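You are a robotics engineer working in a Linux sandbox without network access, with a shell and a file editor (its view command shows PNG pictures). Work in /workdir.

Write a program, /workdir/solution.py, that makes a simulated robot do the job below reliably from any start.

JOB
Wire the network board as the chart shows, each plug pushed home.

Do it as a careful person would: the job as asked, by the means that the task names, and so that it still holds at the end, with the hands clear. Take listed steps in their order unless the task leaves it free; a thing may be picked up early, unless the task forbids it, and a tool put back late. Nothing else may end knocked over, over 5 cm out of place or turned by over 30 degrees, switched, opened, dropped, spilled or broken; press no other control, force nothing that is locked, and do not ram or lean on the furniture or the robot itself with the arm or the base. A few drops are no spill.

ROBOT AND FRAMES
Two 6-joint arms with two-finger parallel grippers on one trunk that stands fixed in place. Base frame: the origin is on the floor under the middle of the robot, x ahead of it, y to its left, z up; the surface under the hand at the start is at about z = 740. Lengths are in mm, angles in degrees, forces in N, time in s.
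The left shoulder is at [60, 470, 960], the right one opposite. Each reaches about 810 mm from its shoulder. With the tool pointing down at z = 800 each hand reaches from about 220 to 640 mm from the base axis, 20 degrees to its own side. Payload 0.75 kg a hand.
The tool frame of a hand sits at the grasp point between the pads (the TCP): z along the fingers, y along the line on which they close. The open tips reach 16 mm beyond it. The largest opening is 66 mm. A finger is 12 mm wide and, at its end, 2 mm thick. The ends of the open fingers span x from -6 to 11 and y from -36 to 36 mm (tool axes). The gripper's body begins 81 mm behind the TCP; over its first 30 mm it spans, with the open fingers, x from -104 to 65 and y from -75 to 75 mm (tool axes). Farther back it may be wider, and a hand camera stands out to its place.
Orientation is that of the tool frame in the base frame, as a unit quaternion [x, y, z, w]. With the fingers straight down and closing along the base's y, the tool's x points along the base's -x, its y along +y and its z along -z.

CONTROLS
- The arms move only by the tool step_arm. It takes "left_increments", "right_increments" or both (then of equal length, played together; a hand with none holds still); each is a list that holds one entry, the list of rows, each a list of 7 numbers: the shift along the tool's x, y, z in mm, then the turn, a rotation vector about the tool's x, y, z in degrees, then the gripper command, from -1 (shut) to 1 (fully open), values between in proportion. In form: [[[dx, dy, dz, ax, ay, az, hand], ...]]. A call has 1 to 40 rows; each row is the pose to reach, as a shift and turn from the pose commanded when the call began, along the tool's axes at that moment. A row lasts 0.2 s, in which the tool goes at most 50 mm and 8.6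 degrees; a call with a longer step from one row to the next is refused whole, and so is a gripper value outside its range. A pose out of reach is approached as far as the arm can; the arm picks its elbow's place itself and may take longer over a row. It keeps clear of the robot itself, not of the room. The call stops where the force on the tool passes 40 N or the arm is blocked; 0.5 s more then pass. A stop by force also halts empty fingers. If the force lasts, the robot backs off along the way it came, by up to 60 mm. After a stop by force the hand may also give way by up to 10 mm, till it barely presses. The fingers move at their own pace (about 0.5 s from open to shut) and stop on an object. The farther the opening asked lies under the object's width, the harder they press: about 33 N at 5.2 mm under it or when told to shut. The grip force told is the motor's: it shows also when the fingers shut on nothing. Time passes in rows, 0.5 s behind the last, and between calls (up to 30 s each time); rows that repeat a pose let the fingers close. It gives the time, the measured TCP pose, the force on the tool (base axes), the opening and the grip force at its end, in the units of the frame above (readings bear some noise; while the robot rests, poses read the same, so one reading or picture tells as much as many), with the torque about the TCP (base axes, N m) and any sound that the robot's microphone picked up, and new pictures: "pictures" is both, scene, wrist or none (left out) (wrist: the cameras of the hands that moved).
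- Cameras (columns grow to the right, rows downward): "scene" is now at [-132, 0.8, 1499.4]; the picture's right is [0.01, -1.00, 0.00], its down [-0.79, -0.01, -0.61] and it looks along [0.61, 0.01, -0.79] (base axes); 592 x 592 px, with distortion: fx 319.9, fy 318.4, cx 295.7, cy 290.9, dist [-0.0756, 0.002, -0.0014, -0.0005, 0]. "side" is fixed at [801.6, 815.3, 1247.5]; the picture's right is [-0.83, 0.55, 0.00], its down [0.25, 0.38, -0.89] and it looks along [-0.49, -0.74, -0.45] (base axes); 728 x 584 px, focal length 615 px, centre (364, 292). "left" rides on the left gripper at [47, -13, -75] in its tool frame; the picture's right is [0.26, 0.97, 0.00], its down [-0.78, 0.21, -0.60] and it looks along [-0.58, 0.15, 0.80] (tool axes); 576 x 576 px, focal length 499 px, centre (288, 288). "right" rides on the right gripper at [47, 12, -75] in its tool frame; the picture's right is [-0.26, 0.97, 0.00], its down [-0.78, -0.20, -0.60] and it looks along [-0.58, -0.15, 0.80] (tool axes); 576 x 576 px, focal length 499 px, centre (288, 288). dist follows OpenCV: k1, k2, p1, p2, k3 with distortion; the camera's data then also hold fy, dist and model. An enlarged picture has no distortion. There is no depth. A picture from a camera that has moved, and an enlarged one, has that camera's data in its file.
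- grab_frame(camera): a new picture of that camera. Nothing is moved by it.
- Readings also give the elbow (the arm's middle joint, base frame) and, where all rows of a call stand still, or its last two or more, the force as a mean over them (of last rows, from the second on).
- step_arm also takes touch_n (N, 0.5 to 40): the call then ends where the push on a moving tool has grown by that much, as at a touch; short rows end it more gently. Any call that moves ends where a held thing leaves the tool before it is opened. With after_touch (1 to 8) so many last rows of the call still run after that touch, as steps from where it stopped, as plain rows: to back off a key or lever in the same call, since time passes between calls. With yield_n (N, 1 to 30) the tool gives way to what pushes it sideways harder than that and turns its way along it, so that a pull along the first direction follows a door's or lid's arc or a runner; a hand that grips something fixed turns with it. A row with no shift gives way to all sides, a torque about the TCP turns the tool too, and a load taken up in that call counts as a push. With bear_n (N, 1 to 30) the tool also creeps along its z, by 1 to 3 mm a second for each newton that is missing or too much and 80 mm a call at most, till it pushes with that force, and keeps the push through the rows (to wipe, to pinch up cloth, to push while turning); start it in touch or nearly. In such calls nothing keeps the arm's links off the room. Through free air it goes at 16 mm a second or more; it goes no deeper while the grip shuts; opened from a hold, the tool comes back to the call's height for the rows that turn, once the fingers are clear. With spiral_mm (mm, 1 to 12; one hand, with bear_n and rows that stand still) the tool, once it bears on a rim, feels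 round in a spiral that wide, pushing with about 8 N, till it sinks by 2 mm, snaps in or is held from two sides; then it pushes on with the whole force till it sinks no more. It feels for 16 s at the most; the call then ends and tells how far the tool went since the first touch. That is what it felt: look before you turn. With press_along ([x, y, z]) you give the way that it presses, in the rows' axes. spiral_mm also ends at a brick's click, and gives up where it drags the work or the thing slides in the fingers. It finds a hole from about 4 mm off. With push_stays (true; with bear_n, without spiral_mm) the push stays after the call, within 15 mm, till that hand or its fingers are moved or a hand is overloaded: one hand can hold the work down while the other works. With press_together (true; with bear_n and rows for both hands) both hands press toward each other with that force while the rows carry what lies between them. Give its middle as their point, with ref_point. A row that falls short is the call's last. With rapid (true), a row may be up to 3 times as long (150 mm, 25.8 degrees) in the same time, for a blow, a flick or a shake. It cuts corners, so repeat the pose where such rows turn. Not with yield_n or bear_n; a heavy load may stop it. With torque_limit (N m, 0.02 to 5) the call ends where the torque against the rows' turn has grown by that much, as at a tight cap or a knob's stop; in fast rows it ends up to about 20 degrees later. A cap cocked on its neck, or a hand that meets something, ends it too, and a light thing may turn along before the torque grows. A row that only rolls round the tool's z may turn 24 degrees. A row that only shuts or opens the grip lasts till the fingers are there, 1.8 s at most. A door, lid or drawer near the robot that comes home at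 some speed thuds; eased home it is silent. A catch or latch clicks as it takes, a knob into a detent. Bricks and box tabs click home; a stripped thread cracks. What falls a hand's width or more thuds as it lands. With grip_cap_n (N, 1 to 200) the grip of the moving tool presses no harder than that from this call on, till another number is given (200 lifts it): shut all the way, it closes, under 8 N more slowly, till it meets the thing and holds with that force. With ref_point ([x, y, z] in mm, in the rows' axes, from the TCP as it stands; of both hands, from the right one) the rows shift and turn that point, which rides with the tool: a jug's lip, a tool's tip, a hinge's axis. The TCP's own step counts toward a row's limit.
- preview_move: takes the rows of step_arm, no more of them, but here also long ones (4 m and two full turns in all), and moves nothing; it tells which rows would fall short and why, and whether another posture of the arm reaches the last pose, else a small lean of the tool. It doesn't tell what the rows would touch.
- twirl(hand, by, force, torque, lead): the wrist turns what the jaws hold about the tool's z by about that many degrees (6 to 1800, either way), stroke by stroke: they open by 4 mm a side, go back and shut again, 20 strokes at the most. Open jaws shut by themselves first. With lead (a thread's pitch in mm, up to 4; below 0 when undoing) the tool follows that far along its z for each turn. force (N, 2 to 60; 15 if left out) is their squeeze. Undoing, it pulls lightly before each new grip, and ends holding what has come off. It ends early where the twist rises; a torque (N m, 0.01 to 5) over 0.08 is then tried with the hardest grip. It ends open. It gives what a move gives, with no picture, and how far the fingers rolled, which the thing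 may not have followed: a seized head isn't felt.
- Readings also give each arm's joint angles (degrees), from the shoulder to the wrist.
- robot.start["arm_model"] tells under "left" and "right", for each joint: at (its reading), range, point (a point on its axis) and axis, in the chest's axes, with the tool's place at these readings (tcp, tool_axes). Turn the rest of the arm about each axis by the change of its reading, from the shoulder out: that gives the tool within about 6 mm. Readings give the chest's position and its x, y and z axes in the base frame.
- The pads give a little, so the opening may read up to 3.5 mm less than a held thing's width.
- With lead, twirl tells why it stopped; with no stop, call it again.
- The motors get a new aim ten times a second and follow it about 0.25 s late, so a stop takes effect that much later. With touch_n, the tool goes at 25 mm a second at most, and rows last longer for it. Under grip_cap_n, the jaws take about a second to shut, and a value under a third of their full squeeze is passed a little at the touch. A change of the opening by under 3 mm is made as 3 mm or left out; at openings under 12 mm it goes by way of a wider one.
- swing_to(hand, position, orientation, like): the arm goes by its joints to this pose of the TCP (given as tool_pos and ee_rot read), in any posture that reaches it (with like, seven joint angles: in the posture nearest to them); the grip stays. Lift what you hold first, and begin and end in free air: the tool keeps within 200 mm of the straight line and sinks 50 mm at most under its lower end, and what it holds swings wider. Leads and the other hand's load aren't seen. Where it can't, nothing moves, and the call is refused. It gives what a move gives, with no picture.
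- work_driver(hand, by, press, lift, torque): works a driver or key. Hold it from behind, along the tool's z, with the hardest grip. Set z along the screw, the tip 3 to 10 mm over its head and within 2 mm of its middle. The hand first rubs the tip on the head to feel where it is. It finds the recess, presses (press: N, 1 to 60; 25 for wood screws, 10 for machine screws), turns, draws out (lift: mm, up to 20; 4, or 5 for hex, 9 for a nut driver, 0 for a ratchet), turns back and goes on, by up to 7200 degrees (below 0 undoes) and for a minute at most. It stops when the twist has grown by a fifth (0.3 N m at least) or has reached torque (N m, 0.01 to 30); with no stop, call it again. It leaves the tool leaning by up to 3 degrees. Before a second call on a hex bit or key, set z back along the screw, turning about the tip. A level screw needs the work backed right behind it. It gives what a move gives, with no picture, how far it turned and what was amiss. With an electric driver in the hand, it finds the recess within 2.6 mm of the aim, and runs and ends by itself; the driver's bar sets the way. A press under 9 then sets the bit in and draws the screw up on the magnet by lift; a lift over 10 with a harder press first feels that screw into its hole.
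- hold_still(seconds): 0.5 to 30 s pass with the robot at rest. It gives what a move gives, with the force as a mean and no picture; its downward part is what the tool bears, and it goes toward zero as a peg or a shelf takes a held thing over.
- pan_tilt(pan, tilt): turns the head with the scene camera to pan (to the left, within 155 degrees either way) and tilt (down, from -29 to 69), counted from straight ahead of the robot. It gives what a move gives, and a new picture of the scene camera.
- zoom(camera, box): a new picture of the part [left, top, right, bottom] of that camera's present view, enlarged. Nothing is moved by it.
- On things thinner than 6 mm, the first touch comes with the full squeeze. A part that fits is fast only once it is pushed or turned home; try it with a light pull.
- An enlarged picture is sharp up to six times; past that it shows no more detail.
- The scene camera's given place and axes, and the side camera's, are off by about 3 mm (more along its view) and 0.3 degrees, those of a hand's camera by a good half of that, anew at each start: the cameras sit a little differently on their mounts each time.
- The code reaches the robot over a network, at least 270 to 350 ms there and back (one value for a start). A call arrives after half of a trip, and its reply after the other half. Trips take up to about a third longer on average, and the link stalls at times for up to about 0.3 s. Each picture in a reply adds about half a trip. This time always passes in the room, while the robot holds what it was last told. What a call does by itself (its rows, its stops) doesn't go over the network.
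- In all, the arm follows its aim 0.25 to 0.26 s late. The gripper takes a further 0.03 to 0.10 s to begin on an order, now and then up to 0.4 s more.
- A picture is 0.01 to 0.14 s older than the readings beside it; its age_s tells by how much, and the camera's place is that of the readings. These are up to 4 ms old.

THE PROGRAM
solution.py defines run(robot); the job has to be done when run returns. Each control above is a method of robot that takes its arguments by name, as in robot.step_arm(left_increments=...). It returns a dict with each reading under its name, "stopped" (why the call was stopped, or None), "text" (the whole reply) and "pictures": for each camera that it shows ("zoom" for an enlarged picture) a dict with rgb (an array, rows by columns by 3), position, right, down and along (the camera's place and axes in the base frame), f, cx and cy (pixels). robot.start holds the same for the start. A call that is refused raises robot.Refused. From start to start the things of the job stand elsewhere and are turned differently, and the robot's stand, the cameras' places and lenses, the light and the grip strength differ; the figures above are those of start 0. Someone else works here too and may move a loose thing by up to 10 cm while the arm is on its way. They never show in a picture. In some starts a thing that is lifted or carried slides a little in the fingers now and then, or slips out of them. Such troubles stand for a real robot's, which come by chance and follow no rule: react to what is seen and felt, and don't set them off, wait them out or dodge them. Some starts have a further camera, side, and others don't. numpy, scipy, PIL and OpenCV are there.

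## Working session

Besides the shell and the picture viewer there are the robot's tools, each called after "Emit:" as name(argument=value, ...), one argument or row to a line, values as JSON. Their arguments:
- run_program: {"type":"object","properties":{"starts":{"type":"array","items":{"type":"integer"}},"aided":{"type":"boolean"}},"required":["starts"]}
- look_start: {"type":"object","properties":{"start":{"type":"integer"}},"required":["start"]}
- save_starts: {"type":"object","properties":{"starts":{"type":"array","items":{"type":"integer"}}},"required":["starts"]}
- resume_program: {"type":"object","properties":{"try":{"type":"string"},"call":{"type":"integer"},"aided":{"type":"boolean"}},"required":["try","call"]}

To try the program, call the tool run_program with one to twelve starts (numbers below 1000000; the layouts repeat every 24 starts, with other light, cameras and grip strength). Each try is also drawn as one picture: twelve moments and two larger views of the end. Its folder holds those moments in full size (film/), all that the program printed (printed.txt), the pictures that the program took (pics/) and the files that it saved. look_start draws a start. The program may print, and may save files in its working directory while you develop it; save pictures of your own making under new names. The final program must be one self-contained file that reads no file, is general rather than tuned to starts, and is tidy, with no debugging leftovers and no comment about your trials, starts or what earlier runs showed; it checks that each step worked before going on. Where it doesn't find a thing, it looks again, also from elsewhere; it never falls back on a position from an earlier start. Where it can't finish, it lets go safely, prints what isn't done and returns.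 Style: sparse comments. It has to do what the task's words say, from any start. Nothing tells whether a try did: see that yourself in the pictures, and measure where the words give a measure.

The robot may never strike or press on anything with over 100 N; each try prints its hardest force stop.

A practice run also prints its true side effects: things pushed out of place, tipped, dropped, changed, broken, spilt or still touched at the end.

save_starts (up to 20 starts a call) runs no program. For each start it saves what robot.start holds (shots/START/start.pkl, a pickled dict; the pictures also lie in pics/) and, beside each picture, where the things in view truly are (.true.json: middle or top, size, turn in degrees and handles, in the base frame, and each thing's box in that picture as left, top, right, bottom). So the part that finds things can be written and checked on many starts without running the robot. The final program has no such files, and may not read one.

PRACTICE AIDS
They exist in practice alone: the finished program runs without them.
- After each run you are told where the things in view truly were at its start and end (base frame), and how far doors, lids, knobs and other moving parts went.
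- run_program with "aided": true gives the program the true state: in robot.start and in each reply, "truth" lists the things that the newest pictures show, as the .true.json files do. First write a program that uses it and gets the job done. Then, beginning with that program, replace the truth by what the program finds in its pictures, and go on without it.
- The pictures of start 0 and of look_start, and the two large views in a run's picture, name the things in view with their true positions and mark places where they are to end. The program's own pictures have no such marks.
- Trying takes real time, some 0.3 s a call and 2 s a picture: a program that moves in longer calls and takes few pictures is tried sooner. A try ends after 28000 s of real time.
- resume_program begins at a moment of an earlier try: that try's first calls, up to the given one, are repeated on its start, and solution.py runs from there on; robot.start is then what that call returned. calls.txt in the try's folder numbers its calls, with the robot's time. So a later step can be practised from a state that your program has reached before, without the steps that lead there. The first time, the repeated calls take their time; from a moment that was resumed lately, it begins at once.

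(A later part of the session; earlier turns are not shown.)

```bash
cd /workdir && cat src/c_arm.py src/d_plan.py
```

```text
# ---------------------------------------------------------------- the arms

JOINTS = [0, 1, 3, 4, 5, 6]
WRIST = shift(z=-200)
PLAY = np.array([0.28, 0.5, 0.3, 0.1, 0.1, 0.08])  # degrees by which friction makes each joint trail
GIVE = np.array([0.78, 0.25, 0.215, 1.1, 0.5, 1.0])  # degrees per newton metre
STRAIGHT = 12  # a wrist bent by fewer degrees may leave this zone turned either way
OFFSET_SPREAD = np.array([1.2, 0.8, 0.9, 3.5, 1.8, 2.5])


class Setback(Exception):
    """A step did not work; it may be tried again."""


class Snag(Setback):
    """A lead that is being carried has caught on something."""


class Missing(Setback):
    """A closer look shows no plug where one was expected."""


def aim(yaw, pitch):
    """The hand pointing down, then leaning forward by pitch toward the heading yaw."""
    return turn(z=yaw) @ turn(y=180 - pitch)


class Arm:
    """One arm. Poses are where the hand truly is: the readings corrected by the rig's joint offsets."""

    def __init__(self, rig, side):
        self.rig, self.side = rig, side
        self.outward = 1 if side == "left" else -1
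        self.slot = slice(0, 6) if side == "left" else slice(6, 12)
        model = rig.now["arm_model"][side]
        self.chest = rigid(np.array(rig.now["chest axes"]).T, rig.now["chest position"])
        self.zero, self.limits, self.points, self.axes = (
            np.array(model[key], float)[JOINTS] for key in ("at", "range", "point", "axis"))
        self.tip = rigid(Rotation.from_matrix(np.array(model["tool_axes"]).T).as_matrix(), model["tcp"])
        self.shoulder = carry(self.chest, self.points[0])
        self.command, self.lead, self.grip = self.reading, np.zeros(6), 1.0
        self.load = self.taken_at = None
        self.mount = inverse(self.reading) @ View(rig.now["pictures"][side]).pose

    def read(self, name):
        return np.array(self.rig.now[f"{self.side}_{name}"], float)

    @property
    def reading(self):
        return rigid(Rotation.from_quat(self.read("ee_rot")).as_matrix(), self.read("tool_pos"))

    @property
    def holding(self):
        return self.grip == -1 and 1 < self.read("opening") < 21

    @property
    def other(self):
        return self.rig.right if self.side == "left" else self.rig.left

    @property
    def offsets(self):
        return self.rig.state[self.slot]

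    @property
    def joints(self):
        return self.solve(self.reading, self.read("joint angles")[JOINTS]) + self.offsets

    @property
    def pose(self):
        return self.chain(self.joints)[0]

    def chain(self, joints):
        """The tool's pose, and each joint's axis and a point on it."""
        pose, axes, points = self.chest, [], []
        for axis, point, angle in zip(self.axes, self.points, joints - self.zero):
            axes.append(pose[:3, :3] @ axis)
            points.append(carry(pose, point))
            spin = cv2.Rodrigues(axis * np.radians(angle))[0]
            pose = pose @ rigid(spin, point - spin @ point)
        return pose @ self.tip, np.array(axes), np.array(points)

    def radial(self, pose):
        """The level line from the shoulder to the wrist."""
        return ((pose @ WRIST)[:3, 3] - self.shoulder) * (1, 1, 0)

    def spare(self, pose):
        """About how much farther the arm could reach."""
        return 590 - norm((pose @ WRIST)[..., :3, 3] - self.shoulder)

    def solve(self, pose, joints):
        """The joint angles nearest to the given ones that reach the pose, as far as it can be reached."""
        joints = np.array(joints, float)
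        for _ in range(25):
            now, axes, points = self.chain(joints)
            wrist = (now @ WRIST)[:3, 3]
            miss = np.r_[(pose @ WRIST)[:3, 3] - wrist, 5 * untwist(pose @ inverse(now))[3:]]
            if norm(miss) < 0.05:
                break
            slope = np.vstack([np.radians(np.cross(axes, wrist - points)).T, 5 * axes.T])
            step = np.linalg.solve(slope.T @ slope + 0.01 * np.eye(6), slope.T @ miss).reshape(2, 3)
            joints += (step / np.maximum(1, norm(step) / 40)[:, None]).ravel()
            joints[2] = np.clip(joints[2], 20, 175)
        return joints

    def posture(self, pose):
        """The joint angles for a pose, with the wrist turned the easier way; None if out of reach."""
        joints = self.solve(pose, (30, 10, 110, 0, 50, 30))
        ways = [wrap(joints), wrap(joints * (1, 1, 1, 1, -1, 1) + (0, 0, 0, 180, 0, 180))]
        ways = [way for way in ways if (way > self.limits[:, 0] + 6).all() and (way < self.limits[:, 1] - 6).all()]
        if not ways or joints[1] < -30 or norm(untwist(inverse(pose) @ self.chain(joints)[0])) > 1:
            return None
        return min(ways, key=lambda way: abs(way[3]) + 0.3 * abs(way[5]))

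    def path(self, start, goal, pace):
        """Joint angles, row by row, that ease the tool along a line, bent outward where the arm would fold up."""
        ends = [self.chain(joints)[0] for joints in (start, goal)]
        here, there = (pose[:3, 3] for pose in ends)
        least = min(330, *(norm(self.radial(pose)) for pose in ends))
        count = int(np.ceil(1.6 * max(norm(there - here) / pace, norm(goal - start) / 8, 0.1)))
        rows = []
        for share in (1 - np.cos(np.linspace(0, np.pi, count + 1)[1:])) / 2:
            joints = start + share * (goal - start)
            for _ in range(4):
                pose, axes, points = self.chain(joints)
                slope = np.radians(np.cross(axes, pose[:3, 3] - points))[:3]
                miss = here + share * (there - here) - pose[:3, 3]
                radial = self.radial(shift(*miss) @ pose)
                miss += unit(radial) * max(0, least - norm(radial))
                joints[:3] += np.linalg.solve(slope @ slope.T + 0.3 * np.eye(3), slope @ miss)
            rows.append(joints)
        return rows

    def send(self, commands, look=False, rest=0, **options):
        """Plays commanded poses, then rests for so many rows; gives the hand camera's view if asked."""
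        self.rig.play({self: commands + ([self.command] + commands)[-1:] * rest}, look, **options)
        return self.view(self.rig.now["pictures"][self.side]) if look else None

    def swing(self, joints):
        """A short move by the joints; tells whether the robot found a way."""
        pose = self.chain(joints - self.offsets)[0]
        try:
            self.rig.call("swing_to", hand=self.side, position=pose[:3, 3].tolist(),
                          orientation=Rotation.from_matrix(pose[:3, :3]).as_quat().tolist(),
                          like=np.insert(joints - self.offsets, 2, 0).tolist())
        except Setback:
            return False
        self.command = pose
        self.rig.check()
        return True

    def follow(self, path, afresh=False, **options):
        """Moves along joint angles, leading each joint by its play in the way that it is going."""
        last = self.joints
        bias = self.solve(self.command, last - self.offsets) + self.offsets - last - self.lead
        commands = []
        for row, joints in enumerate(path):
            self.lead, last = np.clip(self.lead + 5 * (joints - last), -PLAY, PLAY), joints
            kept = 1 - (row + 1) / len(path) if afresh else 1
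            commands.append(self.chain(joints - self.offsets + self.lead + kept * bias)[0])
        return self.send(commands, **options)

    def haul(self, path, **options):
        """Follows a long path; with a lead in the fingers it goes piece by piece and stops if the hand is held back."""
        first = 0
        for row, joints in enumerate(path[:-1] if self.holding else []):
            if norm((self.chain(joints)[0] - self.pose)[:3, 3]) > 35:
                self.follow(path[first:row + 1], afresh=True)
                first = row + 1
                if norm(self.read("force")) + 1.2 * norm((self.command - self.reading)[:2, 3]) > 24 + 2 * self.rig.snags:
                    log('snag', (self.command - self.reading)[:3, 3], self.read('force'), self.pose[:3, 3])  #D
                    self.rig.snags = min(self.rig.snags + 1, 3)
                    self.follow(path[row::-1][:5], afresh=True)
                    raise Snag("the lead has caught on something")
        return self.follow(path[first:], afresh=True, **options)

    def glide(self, pose, pace=8.0, **options):
        """A short move that keeps the arm's posture."""
        start = self.joints
        return self.follow(self.path(start, self.solve(pose, start), pace), **options)

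    def travel(self, *poses, pace=35.0, **options):
        """A long move through free air, by way of these poses; it swings across the straight wrist."""
        path = [self.joints]
        for pose in poses:
            goal = self.posture(pose)
            if goal is None:
                raise Setback(f"the {self.side} arm cannot reach {pose[:3, 3].round()}")
            path += self.path(path[-1], goal, pace)
        rows, across = [], []
        for last, joints in zip(path, path[1:]):
            (across if abs(last[4]) < STRAIGHT else rows).append(joints)
            if across and (abs(joints[4]) >= STRAIGHT or joints is path[-1]):
                self.haul(rows)
                rows, across = [] if self.swing(joints) else across, []
        return self.haul(rows, **options)

    def rise(self, height, **options):
        return self.glide(shift(z=height) @ self.pose, pace=15, afresh=True, **options)

        self.load = None
        self.grip = float(np.clip(opening / 33 - 1, -1, 1))

    def jaws(self, opening, rest=3, **options):
        self.set_grip(opening)
        return self.send([], rest=rest, **options)

    def view(self, picture):
        view, pose = View(picture), self.pose
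        view.pose = pose @ self.mount
        hide_fingers(view, pose, self.read("opening"))
        return view

    def find_mount(self):
        """Finds from the fingers' outline where the camera sits on the hand."""
        view = View(self.rig.now["pictures"][self.side])
        view.pose, edges = np.eye(4), finger_edges(self.read("opening"))
        field, in_camera = gradients(view, 2), inverse(self.mount)
        rough = search(view, field, edges, in_camera, [0], range(-6, 7, 2), 40)
        start = np.r_[carry(in_camera, FINGER[1]) - carry(rough, FINGER[1]), 0, 0, 0]
        fit = Fit([view], lambda *_: edges, lambda x: inverse(twist(x)) @ in_camera,
                  [1.6] * 3 + [0.17] * 3, start, (12, 8, 6, 4, 3, 2))
        if fit.support() > 0.7:
            self.mount = inverse(fit.pose)
        return fit.support() > 0.7


class Rig:
    """The robot, with a Kalman filter over both arms' joint offsets and the board's place and heading."""

    def __init__(self, robot):
        self.robot, self.now, self.snaps, self.snags = robot, robot.start, 0, 0
        self.state = np.zeros(15)
        self.cover = np.diag(np.r_[OFFSET_SPREAD, OFFSET_SPREAD, 6, 6, 0.5] ** 2)
        self.arms = self.left, self.right = Arm(self, "left"), Arm(self, "right")

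    def call(self, control, **arguments):
        try:
            reply = getattr(self.robot, control)(**arguments)
        except self.robot.Refused as refusal:
            raise Setback(f"{control} was refused: {refusal}") from refusal
        if "left_tool_pos" in reply:
            self.now = reply
        self.snaps += sum(line.startswith("heard") and "snap" in line for line in reply["text"].splitlines())
        return reply

    def play(self, commands, look=False, **options):
        """Plays the commanded poses of one arm or both, split into as many rows and calls as the robot asks."""
        rows = [[arm.command for arm in commands]]
        for poses in zip(*commands.values()):
            moves = [(last, untwist(inverse(last) @ pose)) for last, pose in zip(rows[-1], poses)]
            count = 1 + int(max(max(norm(step[:3]) / 45, norm(step[3:]) / 8) for _, step in moves))
            rows += [[last @ twist(step * (k + 1) / count) for last, step in moves] for k in range(count)]
        for first in range(1, len(rows), 40):
            batch = dict(zip(commands, zip(*rows[first:first + 40])))
            for arm, poses in batch.items():
                options[f"{arm.side}_increments"] = [[[*untwist(inverse(arm.command) @ pose).tolist(), arm.grip]
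                                                      for pose in poses]]
            self.call("step_arm", pictures="wrist" if look and first + 40 >= len(rows) else "none", **options)
            for arm, poses in batch.items():
                arm.command = poses[-1]
            self.check()

    def check(self):
        """After a stop, both arms are commanded to where they stand."""
        if self.now["stopped"] or "out of reach" in self.now["text"]:
            for arm in self.arms:
                arm.command = arm.reading
            raise Setback(self.now["stopped"] or "a pose was out of reach")

    @property
    def board(self):
        return board_pose(self.state[12:])

    def sight_board(self, arm, view, reach=0):
        """Fits the board in a hand's picture, searching within reach (pixels), and learns from a sound fit."""
        readings = arm.joints - arm.offsets

        def in_camera(change):
            state = self.state + change[:15]
            hand = arm.chain(readings + state[arm.slot])[0] @ twist(change[15:])
            return inverse(hand @ arm.mount) @ board_pose(state[12:])

        expected = in_camera(np.zeros(21))
        slope = np.stack([untwist(in_camera(0.01 * e) @ inverse(expected)) / 0.01 for e in np.eye(21)], 1)
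        drift = np.r_[np.zeros(12), 0.2, 0.2, 0.03, 0.3, 0.3, 0.3, 0.2, 0.2, 0.2]
        drift[arm.slot] = 0.06 * OFFSET_SPREAD
        cover = np.pad(self.cover, (0, 6)) + np.diag(drift ** 2)
        root = np.linalg.cholesky(slope @ cover @ slope.T)
        starts = [expected]
        if reach:
            field, doubt = gradients(view, 2), np.linspace(-reach, reach, 11)
            rough = search(view, field, BOARD, expected, 0.1 * doubt, 0.18 * doubt[1::2], reach)
            starts.append(search(view, field, BOARD, rough, (-1, 0, 1), (-4, 0, 4), 14))
        fit = max((Fit([view], lambda *_: BOARD, lambda x: view.pose @ twist(root @ x) @ expected, np.ones(6),
                       np.linalg.solve(root, untwist(rough @ inverse(expected))), (10, 8, 6, 4, 3, 2), noise=1.5)
                   for rough in starts), key=Fit.support)
        if fit.support() > 0.45:
            gain = np.linalg.solve(root, slope @ cover).T
            self.state = self.state + (gain @ fit.x)[:15]
            self.cover = (cover - gain @ (np.eye(6) - np.linalg.inv(fit.certainty + np.eye(6))) @ gain.T)[:15, :15]
            fit.pose = arm.pose @ arm.mount @ inverse(view.pose) @ fit.pose
        return fit


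# ---------------------------------------------------------------- choosing grips

PICK_OPENING = 28
PAD_GIVE = 1.25  # the opening reads this much less than the width of what is held
PUSH_PITCHES = (30, 35, 40, 45, 25)
REGRIP_PITCHES = (30, 20, 10, 40)
TOW_PITCHES = (30, 40, 20, 10, 0, -15, -30)
FINGERTIP = shift(8, 0, 16)
PLATE = np.array([[(-500, -900, 790), (180, 900, 829)]])
BASKET = np.array([[(5, 350, -50), (300, 700, 80)]])
BOARD_BLOCKS = np.array([[(-1, -335, -50), (139, 335, 14)], [(105, 24, -50), (139, 204, 150)]]
                        + [[(0, right, -50), (depth, left, height)] for left, right, height, depth, *_ in BOXES])


def hand_points(opening):
    fingers = [(x, side * (opening / 2 + thick), z) for side in (1, -1) for z, thick, span in (
        (16, 2, (-2, 9)), (2, 8, (-7, 12)), (-12, 15, (-13, 15)), (-28, 22, (-21, 20)),
        (-45, 29, (-31, 0, 31)), (-60, 29, (-31, 0, 31))) for x in span]
    rail = [(x, y, z) for x in (-25, 28) for y in np.linspace(-76, 76, 9) for z in (-74, -100)]
    cameras = [(x, y, z) for y in (-25, 0, 25)
               for x, z in ((61, -78), (50, -72), (-118, -115), (-108, -96), (-75, -110), (-75, -140))]
    wrist = [(x, y, z) for x in (-30, 25) for y in (-30, 30) for z in (-130, -165, -200, -235)]
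    return np.array(fingers + rail + cameras + wrist)


def gap_to(blocks, points):
    outside = np.maximum(blocks[:, 0] - points[:, None], points[:, None] - blocks[:, 1])
    return (norm(np.maximum(outside, 0)) + np.minimum(outside.max(-1), 0)).min()


def clearance(tool, opening, board):
    """How far the hand stays from the board, from what stands beside it and from the robot's own plate."""
    points = carry(tool, hand_points(opening))
    above_leads = points[hand_points(opening)[:, 2] < -50, 2].min() - TABLE_Z - 15
    return min(above_leads, gap_to(PLATE, points), gap_to(np.r_[BOARD_BLOCKS, BASKET], carry(inverse(board), points)))


def hands_apart(tool, other):
    return cKDTree(carry(tool, hand_points(15))).query(carry(other, hand_points(15)))[0].min()


def level(pose, shape):
    """A plug's pose without its tilt and roll, the middle of its body kept in place."""
    return shift(*carry(pose, (-shape.body / 2, 0, 0))) @ turn(z=heading(pose[:3, 0])) @ shift(shape.body / 2)


def hold(shape, pitch, lean=0, depth=None):
    """The tool in the plug's frame; with no depth given, the fingertips go as deep as the table lets them."""
    if depth is None:
        tilt = np.radians(pitch)
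        depth = (5.4 - abs(lean) / 10 - 5.3 * abs(np.sin(tilt))) / np.cos(tilt)
    return shift(-shape.body / 2 - 1) @ turn(x=lean) @ aim(0, pitch) @ shift(-3, 0, depth - 16)


def can_reach(arm, *tools):
    return all(arm.spare(tool) > -30 and arm.posture(tool) is not None for tool in tools)


def push_pose(arm, board, socket):
    """The plug's pose in the socket; a round one goes in rolled toward the shoulder if the arm is short of reach."""
    pose = socket_pose(board, socket)
    short = 25 - arm.spare(pose @ shift(30) @ hold(POWER, 30))
    return pose if socket in NETWORK_SOCKETS else pose @ turn(x=-arm.outward * np.clip(short / 2.2, 0, 26))


def push_pitches(arm, shape, socket):
    """The pitches of the hand with which this arm can push a plug into the socket."""
    tools = {pitch: socket @ shift(30) @ hold(shape, pitch) for pitch in PUSH_PITCHES}
    return [pitch for pitch, tool in tools.items() if can_reach(arm, tool) and arm.posture(tool)[2] > 32]


def grips(arm, shape, pose, pitches):
    """The ways (cost, pitch, lean) in which this arm can take a plug off the table, best first."""
    found, pose = [], level(pose, shape)
    for rank, pitch in enumerate(pitches):
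        for lean in (0, 8, -8, 16, -16, 24, -24):
            tool = pose @ hold(shape, pitch, lean)
            gap = clearance(tool, PICK_OPENING, arm.rig.board)
            if gap > 2 and can_reach(arm, tool, pose @ turn(x=lean) @ shift(-20, 0, 40) @ hold(shape, pitch)):
                _, _, elbow, _, wrist, _ = arm.posture(tool)
                cost = rank + abs(lean) / 4 + max(0, 10 - gap) + max(0, 15 - abs(wrist)) / 2 + max(0, 45 - elbow) / 2
                found.append((cost, pitch, lean))
                if gap > 10:
                    break
    return sorted(found)


def brace_pose(arm, socket, pusher):
    """Where this arm's fingertips press on a box, as near to the socket as the pushing hand allows."""
    spots = [(45, y, height) for left, right, height, *_ in BOXES for y in np.arange(right + 22, left - 21, 10)]
    for spot in sorted(spots, key=lambda spot: abs(spot[1] - SOCKET_Y[socket])):
        point = carry(arm.rig.board, spot)
        yaw = heading(point - arm.shoulder)
        for pitch in (20, 30, 40):
            tool = shift(*point) @ aim(yaw, pitch) @ inverse(FINGERTIP)
            if ((spot[1] - SOCKET_Y[socket]) * arm.outward > 100 and can_reach(arm, tool)
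                    and (arm.posture(tool)[[2, 4]] > (40, 15)).all() and hands_apart(tool, pusher) > 45
                    and clearance(shift(z=20) @ tool, 0, arm.rig.board) > 15):
                return tool
    return None


def find_pushers(rig, socket):
    """The arms that can push a plug into this socket while the other holds the board, with their pitches."""
    shape, pushers = NETWORK if socket in NETWORK_SOCKETS else POWER, {}
    for arm in sorted(rig.arms, key=lambda arm: norm(socket_pose(rig.board, socket)[:3, 3] - arm.shoulder)):
        target = push_pose(arm, rig.board, socket)
        pitches = push_pitches(arm, shape, target)
        if pitches and brace_pose(arm.other, socket, target @ hold(shape, pitches[0])) is not None:
            pushers[arm] = pitches
    return pushers
```

```bash
cd /workdir && cat src/f_survey.py; cat src/b_models.py | head -90
```

```text
# ---------------------------------------------------------------- looking over the table

CABLE_LENGTH = 440
MAP_CORNER, MAP_SIZE = np.array([100, -650]), (620, 1300)  # the top view has one pixel to the millimetre
MAP_POINTS = np.dstack([np.indices(MAP_SIZE).transpose(1, 2, 0) + MAP_CORNER, np.full(MAP_SIZE, TABLE_Z + 6)])
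WORKING_AREA = (np.abs(MAP_POINTS[..., :2]) < (580, 520)).all(2)


def mirrored(side):
    return np.float32(side + [(x, -y) for x, y in side[::-1]])


# How the plugs look in the top view, round the middle of the body.
POWER_OUTLINE = mirrored([(20, 2.5), (13, 3), (12, 7), (-12, 7), (-13, 5.5), (-25, 3.2), (-70, 2.8)])
NETWORK_OUTLINE = mirrored([(15, 5), (12, 9.5), (-12, 9.5), (-15, 5.2), (-25, 3.5), (-70, 3.2)])


def scene_views(rig, pan, tilt):
    """Enlarged pictures of the head's camera that together show the table before the robot."""
    scene = View(rig.call("pan_tilt", pan=pan, tilt=tilt)["pictures"]["scene"])
    corners = [(x, y, z) for x, z in ((205, TABLE_Z), (670, TABLE_Z + 40)) for y in (-590, 590)]
    pixels = scene.project(corners)
    (left, top), (right, bottom) = np.clip([pixels.min(0), pixels.max(0)], 0, len(scene.rgb) - 1).astype(int).tolist()
    side = bottom - top
    lefts = np.linspace(left, right - side, int(np.ceil((right - left) / (side - 12)))).astype(int).tolist()
    return [View(rig.call("zoom", camera="scene", box=[x, top, x + side, bottom])["pictures"]["zoom"]) for x in lefts]


def fit_board(views, place):
    fit = Fit(views, lambda *_: BOARD, lambda x: board_pose(place + x), [30, 30, 10], None, (12, 8, 6, 4, 3, 3))
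    return place + fit.x, fit.support()


def find_board(views, *guesses):
    """Tries the board's edges at every place and heading; gives the best (x, y, heading) and its support."""
    edges = BOARD.only(slice(None, None, 3))
    spots = np.array([(x, y, 0) for x in range(360, 680, 7) for y in range(-200, 201, 7)])
    scores = {yaw: np.zeros(len(spots)) for yaw in range(-18, 19, 2)}
    for view in views:
        field = np.ascontiguousarray(gradients(view, 4).transpose(1, 2, 0))
        for yaw, score in scores.items():
            _, normal = edges.seen(view, inverse(view.pose) @ board_pose((510, 0, yaw)))
            (a, b), either = normal.T, edges.sign == 0
            weights = np.stack([edges.sign * a, edges.sign * b, either * (a * a - b * b), either * 2 * a * b], 1)
            for point, weight in zip(carry(board_pose((0, 0, yaw)), edges.points), weights):
                score += sample(field, view.project(spots + point)) @ weight
    best = sorted(scores, key=lambda yaw: -scores[yaw].max())[:3]
    places = [*guesses, *(np.r_[spots[scores[yaw].argmax(), :2], yaw] for yaw in best)]
    return max((fit_board(views, place) for place in places), key=lambda fit: fit[1])


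def top_view(views):
    """The table's colours, each from the view that has the spot nearest its middle, and whether any view shows it."""
    colours, best = np.ones(MAP_POINTS.shape, np.float32), np.zeros(MAP_SIZE, np.float32)
    for view in views:
        pixels = view.project(MAP_POINTS)
        inside = sample(cv2.distanceTransform(np.uint8(view.free), cv2.DIST_L1, 3), pixels)
        if inside.any():
            rgb = sample(view.rgb, pixels)
            colours[inside > best] = rgb[inside > best] / np.percentile(rgb[inside > 0], 65, axis=0)
            best = np.maximum(best, inside)
    return colours, best > 0


def ramp(values, low, high):
    return np.clip((values - low) / (high - low), 0, 1)


def patch(xs, ys):
    return np.array([(x, y, 0) for x in xs for y in ys], float)


def on_map(layer, points):
    return sample(layer, (np.asarray(points)[..., :2] - MAP_CORNER)[..., ::-1])


def stroke(course, width):
    """A layer of the top view that marks a course."""
    pixels = np.int32(np.rint(np.asarray(course) - MAP_CORNER))[:, ::-1]
    return cv2.polylines(np.zeros(MAP_SIZE, np.float32), [np.ascontiguousarray(pixels)], False, 1, width)


def hide_blocks(view, pose, blocks):
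    for block in blocks:
        corners = carry(pose, [(x, y, z) for x in block[:, 0] for y in block[:, 1] for z in block[:, 2]])
        outline = cv2.convexHull(np.float32(view.project(np.maximum(corners, (100, -900, TABLE_Z)))))
        view.hide(outline[:, 0])


class Chart:
    """A top view of the table: how much each spot looks like a lead of each colour, and which spots are seen."""

    def __init__(self, head_views, hand_views=()):
        self.eye = head_views[0].pose[:3, 3]
        (colours, shown), (close, shown_close) = top_view(head_views), top_view(hand_views)
        taken = shown_close & (cv2.erode(np.uint8(shown), np.ones((81, 1))) == 0) & (MAP_POINTS[..., 0] < 300)
        colours[taken], shown = close[taken], shown | taken
        self.colours = colours  #D
        table = cv2.resize(cv2.medianBlur(np.uint8(np.minimum(160 * colours[::4, ::4], 255)), 25), MAP_SIZE[::-1])
        dim = np.uint8(~shown | (colours.max(2) < 0.42))
        self.seen = np.float32(shown & (cv2.dilate(cv2.erode(dim, np.ones((25, 25))), np.ones((29, 29))) == 0))
        red, green, blue = ratio = ((160 * colours + 4) / (np.float32(table) + 4)).transpose(2, 0, 1)
        scale = ratio.max(0) + 0.15
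        self.layers = {"blue": ramp(np.minimum(blue - red, 2 * (blue - green)) / scale, 0.2, 0.4),
                       "yellow": ramp((np.minimum(red, green) - blue) / scale, 0.25, 0.45),
                       "green": ramp((green - np.maximum(red, blue)) / scale, 0.08, 0.18)}
        coloured = cv2.dilate(np.max(list(self.layers.values()), 0), np.ones((3, 3)))
        self.layers["black"] = ramp(ratio.max(0), 0.65, 0.42) * ramp((red - blue) / scale, 0.25, 0.1) * (1 - coloured)
        for layer in self.layers.values():
            layer *= self.seen
        self.clutter = np.maximum(coloured, self.layers["black"] * (1 - cv2.dilate(coloured, np.ones((15, 15)))))
        self.open = cv2.erode(self.seen, np.ones((71, 71)))

    def covered(self, colour):
        """Where a lead of this colour could lie without showing."""
        others = [layer for name, layer in self.layers.items() if name not in (colour, "black")]
        return cv2.dilate(np.max(others + [1 - self.seen], 0), np.ones((3, 3)))

    def apparent(self, point):
        """Where a point above the table shows in the top view."""
        return (self.eye + (point - self.eye) * (MAP_POINTS[0, 0, 2] - self.eye[2]) / (point[2] - self.eye[2]))[:2]

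    def true_pose(self, plug):
        """A network plug is found by its lit top, which shows beyond where the plug lies."""
        top = plug.middle + (0, 0, 5 * (plug.shape is NETWORK))
        return shift(*top[:2] - self.apparent(top)) @ plug.pose

    def lies_under(self, plug, colour):
        """Whether a network lead of this colour crosses over the plug's cable."""
        course = np.linspace(plug.cable[:-1], plug.cable[1:], 8, endpoint=False).reshape(-1, 2)
        return colour != "black" and (on_map(self.layers[colour] - self.layers[plug.colour], course) > 0.5).sum() > 3

    def shows_cable(self, plug):
        """Whether the cable behind this plug shows, as far as it is not covered."""
        layer = cv2.dilate(np.maximum(self.layers[plug.colour], self.covered(plug.colour)), np.ones((11, 11)))
        return np.mean([on_map(layer, self.apparent(carry(plug.pose, (-back, 0, -2)))) for back in range(32, 52, 3)]) > 0.5

    def crowding(self, pose, inner):
        """How much lies where fingers would come down, on each side of a thing that reaches out to inner."""
        sides = np.outer((1, -1), np.arange(inner, inner + 9, 2))
        return np.array([on_map(self.clutter, carry(pose, patch(range(-9, 10, 3), side))).mean() for side in sides])


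class Plug:
    """One end of a lead: loose on the table, or seated in a socket. `cable` is its cable's course in the top view."""

    def __init__(self, colour, pose, likeness=1.0, socket=None):
        self.colour, self.pose, self.likeness, self.socket = colour, pose, likeness, socket
        self.shape = POWER if colour == "black" else NETWORK
        self.cable = np.zeros((0, 2))

    @property
    def middle(self):
        return carry(self.pose, (-self.shape.body / 2, 0, 0))

    @property
    def yaw(self):
        return heading(self.pose[:3, 0])

    def matches(self, other):
        return norm(self.middle - other.middle) < 10 and abs(wrap(self.yaw - other.yaw)) < 25


def find_plugs(chart, colour, refuted):
    """What looks like a loose plug of this colour and has not proved to be none, likeliest first."""
    shape, outline = (POWER, POWER_OUTLINE) if colour == "black" else (NETWORK, NETWORK_OUTLINE)
    filled = cv2.morphologyEx(chart.layers[colour], cv2.MORPH_CLOSE, np.ones((3, 3)))
    spots = np.argwhere((cv2.blur(filled, (11, 11)) > 0.68) & WORKING_AREA) + MAP_CORNER
    maybe = np.maximum(filled, 0.4 * chart.covered(colour))
    points = patch(range(-46, 33, 2), range(-16, 17, 2))
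    depth = np.array([cv2.pointPolygonTest(outline, point[:2].tolist(), True) for point in points])
    points, depth = points[depth > -8], depth[depth > -8]
    weights = np.clip(depth / 2, -0.6, 1) / np.clip(depth / 2, 0, 1).sum()
    yaws = np.arange(0, 360, 5)
    lopsided = weights[:, None] * (1 + 0.6 * np.outer(np.sign(points[:, 1]) * (depth < 0), (1, -1)))  # for a neighbour
    scores = np.array([(on_map(maybe, spots[:, None] + carry(turn(z=yaw), points)[:, :2]) @ lopsided).max(1) for yaw in yaws])
    for plug in refuted:
        scores[np.ix_(abs(wrap(yaws - plug.yaw)) < 40, norm(spots - plug.middle[:2]) < 10)] = 0
    plugs = []
    while scores.size and scores.max() > 0.42:
        way, spot = np.unravel_index(scores.argmax(), scores.shape)
        pose = shift(*spots[spot], TABLE_Z + shape.height / 2) @ turn(z=yaws[way]) @ shift(shape.body / 2)
        runs_on = max(on_map(filled, carry(pose @ turn(z=yaw), patch(range(12, 40, 2), [side]))).mean()
                      for yaw in range(-30, 31, 6) for side in (-3, 0, 3))
        plugs.append(Plug(colour, pose, scores.max() - 0.25 * runs_on ** 2))
        scores[:, cKDTree(carry(pose, patch(range(-36, -3, 4), [0]))[:, :2]).query(spots)[0] < 9] = 0
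    return sorted((plug for plug in plugs if plug.likeness > 0.35), key=lambda plug: -plug.likeness)


class Trace:
    """A beam search along everything that may be the cable behind a plug, favouring smooth courses."""
    STEP = 8

    def __init__(self, chart, plug, ridge, length=1.2 * CABLE_LENGTH):
        self.start, self.yaw = self.origin(chart, plug), plug.yaw
        states = np.array([[*self.start, plug.yaw + 180, 0, 0, 0]])  # x, y, heading, bend, cost, parent
        self.steps = [states]
        for _ in range(int(length / self.STEP)):
            parent = np.arange(len(states)).repeat(9)
            x, y, yaw, bent, cost, _ = states[parent].T
            bend = 0.7 * bent + np.tile([-26, -15, -8, -3, 0, 3, 8, 15, 26], len(states))
            step = self.STEP * np.stack([np.cos(np.radians(yaw + bend)), np.sin(np.radians(yaw + bend))], 1)
            at = np.stack([x, y], 1) + step
            cost += 1.5 * (2 - on_map(ridge, at) - on_map(ridge, at - step / 2)) + (bend / 45) ** 2 + ((bend - bent) / 20) ** 2
            states = np.c_[at, yaw + bend, bend, cost, parent][np.argsort(cost)]
            hidden = on_map(chart.seen, states) < 0.5
            states = np.r_[self.thin(states[~hidden], (2.5, 2.5, 8))[:400], self.thin(states[hidden], (9, 9, 25))[:700]]
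            self.steps.append(states)

    @staticmethod
    def origin(chart, plug):
        return chart.apparent(carry(plug.pose, (-plug.shape.tail, 0, 0)))

    @staticmethod
    def thin(states, cell):
        return states[np.sort(np.unique(np.rint(states[:, :3] / cell) @ (1e6, 1e3, 1), return_index=True)[1])]

    def best(self, ending):
        """The cost and course of the best cable of about the right length; ending(states) rates where it ends."""
        costs = [states[:, 4] + ending(states) + ((count * self.STEP - CABLE_LENGTH) / 18) ** 2
                 for count, states in enumerate(self.steps)]
        last = int(np.argmin([cost.min() for cost in costs]))
        index, course = costs[last].argmin(), []
        for states in self.steps[last::-1]:
            course.append(states[index, :2])
            index = int(states[index, 5])
        return costs[last].min(), np.array(course[::-1])

    def arrival(self, states):
        return (norm(states[:, :2] - self.start) / 6) ** 2 + (wrap(states[:, 2] - self.yaw) / 25) ** 2


def shared_steps(course, other):
    """For how many steps two courses run together, beyond what a crossing accounts for."""
    between = np.r_[other, (other[1:] + other[:-1]) / 2]
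    return max(0, (cKDTree(between).query(course)[0] < 3.5).sum() - 3) if len(course) and len(other) else 0


def best_choice(options, count, needed):
    """The cheapest set of at most count options (cost, plugs, course) that share no plug and hold the needed ones."""
    best = 1e3 * len(needed), []
    for index, option in enumerate(options if count else []):
        cost, plugs, course = option
        rest = [(other_cost + 2 * shared_steps(course, other_course), others, other_course)
                for other_cost, others, other_course in options[index + 1:] if count > 1 and not set(others) & set(plugs)]
        more, chosen = best_choice(rest, count - 1, needed - set(plugs))
        if cost + more < best[0]:
            best = cost + more, [option] + chosen
    return best


def rate_leads(chart, plugs, ridge, earlier):
    """Every plug alone and every pair as (cost, plugs, course); the earlier leads weigh in."""
    traces = {plug: Trace(chart, plug, ridge) for plug in plugs}
    known = {plug: index for plug in plugs for index, lead in enumerate(earlier) if any(map(plug.matches, lead))}
    for index, plug in enumerate(plugs):
        untraced = 66 if plug.shape is POWER else 45
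        in_the_open = chart.open * (30 - 25 * cv2.dilate(chart.covered(plug.colour), np.ones((31, 31))))
        cost, plug.cable = traces[plug].best(partial(on_map, in_the_open))
        yield np.clip(cost, 12, 30) - 60 * plug.likeness, [plug], plug.cable
        for other in [other for other in plugs[index + 1:] if other.socket is None]:
            cost, course = traces[plug].best(traces[other].arrival)
            along, beside, _ = carry(inverse(plug.pose), other.pose[:3, 3])
            twins = abs(along) < 10 and abs(beside) < 52 and abs(wrap(plug.yaw - other.yaw)) < 18
            memory = 0 if {plug, other} - set(known) else -8 if known[plug] == known[other] else 25
            yield (min(cost, untraced) - 60 * (plug.likeness + other.likeness) - 6 * twins + memory,
                   [plug, other], course if cost < untraced else course[:0])


def find_leads(chart, colour, count, finished, seated, earlier, refuted):
    """Up to count unfinished leads of a colour, each as its one or two known plugs, a seated one first.
    The finished leads, then the clearest, claim their cable before the others are traced."""
    out_of_sight = ndimage.distance_transform_edt(1 - chart.seen) * np.where(MAP_POINTS[..., 0] < 300, 1, 4)
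    unseen = (0.88 - 0.25 * chart.seen) * chart.covered(colour) * ramp(out_of_sight, 200, 30)
    ridge = np.float32(np.maximum(ramp(cv2.GaussianBlur(chart.layers[colour], (0, 0), 1.5), 0, 0.85), unseen))
    ends = seated + [plug for lead in finished for plug in lead]
    for plug in ends:
        ridge -= 4 * stroke([chart.apparent(plug.middle)] * 2, 26)
    loose = [plug for plug in find_plugs(chart, colour, refuted)
             if all(norm(plug.middle[:2] - Trace.origin(chart, end)) > 16 for end in ends)]
    plugs, leads = seated + loose[:2 * count + 2], []

    def claim(course):
        ridge[...] *= 1 - 0.45 * stroke(course, 6) * chart.seen
        for plug in plugs:
            if plug.likeness < 0.65 and (norm(course - plug.middle[:2]) < 8).any():
                plug.likeness -= 0.25

    for one, other in finished:
        claim(Trace(chart, one, ridge).best(Trace(chart, other, ridge, 0).arrival)[1])
    while len(leads) < count:
        options = [option for option in rate_leads(chart, plugs, ridge, earlier) if option[0] < 0]
        chosen = best_choice(sorted(options, key=lambda option: option[0]), count - len(leads), set(seated) & set(plugs))[1]
        if not chosen:
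            break
        _, lead, course = chosen[0]
        lead[0].cost = _ + 60 * sum(p.likeness for p in lead)  #D
        plugs = [plug for plug in plugs if plug not in lead]
        leads.append(lead)
        if len(course):
            lead[-1].cable, lead[0].cable = course[::-1], course
            claim(course)
    return leads


# ---------------------------------------------------------------- the board
# Board frame: origin on the table below the socket faces, x into the sockets, y to the left, z up.

SOCKET_Z = 32.2
SOCKET_Y = (293, 250, 177, 136, 95, 53, -18, -60, -102, -172, -216, -289)
NETWORK_SOCKETS = (1, 2, 4, 5, 9, 11)
DARK_SOCKETS = (2, 3, 4, 5, 9, 10)
BOXES = (  # left, right, height, depth, and the vents' front, back, left, right
    (320, 220, 60.0, 114.2, 51.9, 103.7, 306, 234),
    (204, 24, 58.0, 123.6, 47.9, 113.4, 179, 49),
    (10, -130, 56.0, 98.9, 50.6, 88.4, -10, -110),
    (-144, -244, 79.6, 119.1, 45.7, 109.1, -158, -230),
    (-257, -321, 52.0, 71.2, 51.0, 60.6, -267, -313))


def board_edges():
    rows = []
    for socket, y in enumerate(SOCKET_Y):
        frame_sign = -1 if socket in DARK_SOCKETS else 1
        if socket in NETWORK_SOCKETS:
            for a, b, z, sign in ((6.5, 4.5, SOCKET_Z, 1), (9.55, 8.6, SOCKET_Z + 0.26, frame_sign)):
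                corners = [(0, y + a, z + b), (0, y - a, z + b), (0, y - a, z - b), (0, y + a, z - b)]
                for k in range(4):
                    rows += edge_line(corners[k - 1], corners[k], 2.2 * b / 4.5, sign, 1, socket)
        else:
            for radius, sign in ((3.2, 1), (6.55, frame_sign)):
                rows += [[0, y + radius * np.cos(t), SOCKET_Z + radius * np.sin(t), 0, -np.sin(t), np.cos(t),
                          sign, 1, socket] for t in np.arange(16) * np.pi / 8]
    rows += edge_line((-1, 335, 2.2), (-1, -335, 2.2), 7.5, 1, 0.5)
    for y in (335, -335):
        rows += edge_line((60, y, 13.6), (0, y, 13.6), 7.5, 0, 0.3)
    for left, right, height, depth, front, back, vent_left, vent_right in BOXES:
        rows += edge_line((depth, left, height - 0.6), (depth, right, height - 0.6), 8, 0, 0.5)
        rows += edge_line((front, vent_left, height), (front, vent_right, height), 12, -1, 0.3)
        rows += edge_line((back, vent_left, height), (back, vent_right, height), 12, 1, 0.3)
        rows += edge_line((0.7, left, height - 0.7), (0.7, right, height - 0.7), 8, 0, 0)
        for y in (left, right):
            rows += edge_line((0, y, 14), (0, y, height), 7.5, 0, 0)
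            rows += edge_line((0, y, height), (depth, y, height), 13, 0, 0)
    return Edges(rows)


BOARD = board_edges()


def board_pose(place):
    return shift(place[0], place[1], TABLE_Z + 2) @ turn(z=place[2])


def socket_pose(board, socket):
    return board @ shift(0, SOCKET_Y[socket], SOCKET_Z)


def search(view, field, edges, in_camera, rolls, depths, reach):
    """Coarse search over the camera's roll, distance and aim; gives the model's best pose in the camera."""
    tries = [turn(z=roll) @ shift(z=depth) @ in_camera for roll in rolls for depth in depths]
    found = [slide(view, field, edges, pose, reach) for pose in tries]
    best = int(np.argmax([score for score, _ in found]))
    across, down = np.degrees(found[best][1] / view.focal)
    return turn(-down, across) @ tries[best]


# ---------------------------------------------------------------- the fingers

FINGER = np.array([(12.85, 13.24, -9.0), (8.47, 0.14, 16.11), (-1.65, -0.13, 15.42), (-14.16, 3.38, -19.0)])


def finger_outlines(opening):
    return [(side, (FINGER + (0, opening / 2, 0)) * (1, side, 1)) for side in (1, -1)]


def finger_edges(opening):
    return Edges([row for side, line in finger_outlines(opening) for start, end in zip(line, line[1:])
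                  for row in edge_line(start, end, 1.5, -side, 1)])


def hide_fingers(view, tool, opening):
    for _, line in finger_outlines(opening):
        outer, back, front, inner = view.project(carry(tool, line))
        view.hide([back + 3000 * unit(outer - back), back, front, front + 3000 * unit(inner - front)])


# ---------------------------------------------------------------- the plugs
# Plug frame: origin in the middle of the shoulder where the nose leaves the body, x along the nose, z up.

def ring(x, radius):
    return [(x, radius * np.cos(t), radius * np.sin(t)) for t in np.arange(40) * np.pi / 20]
```

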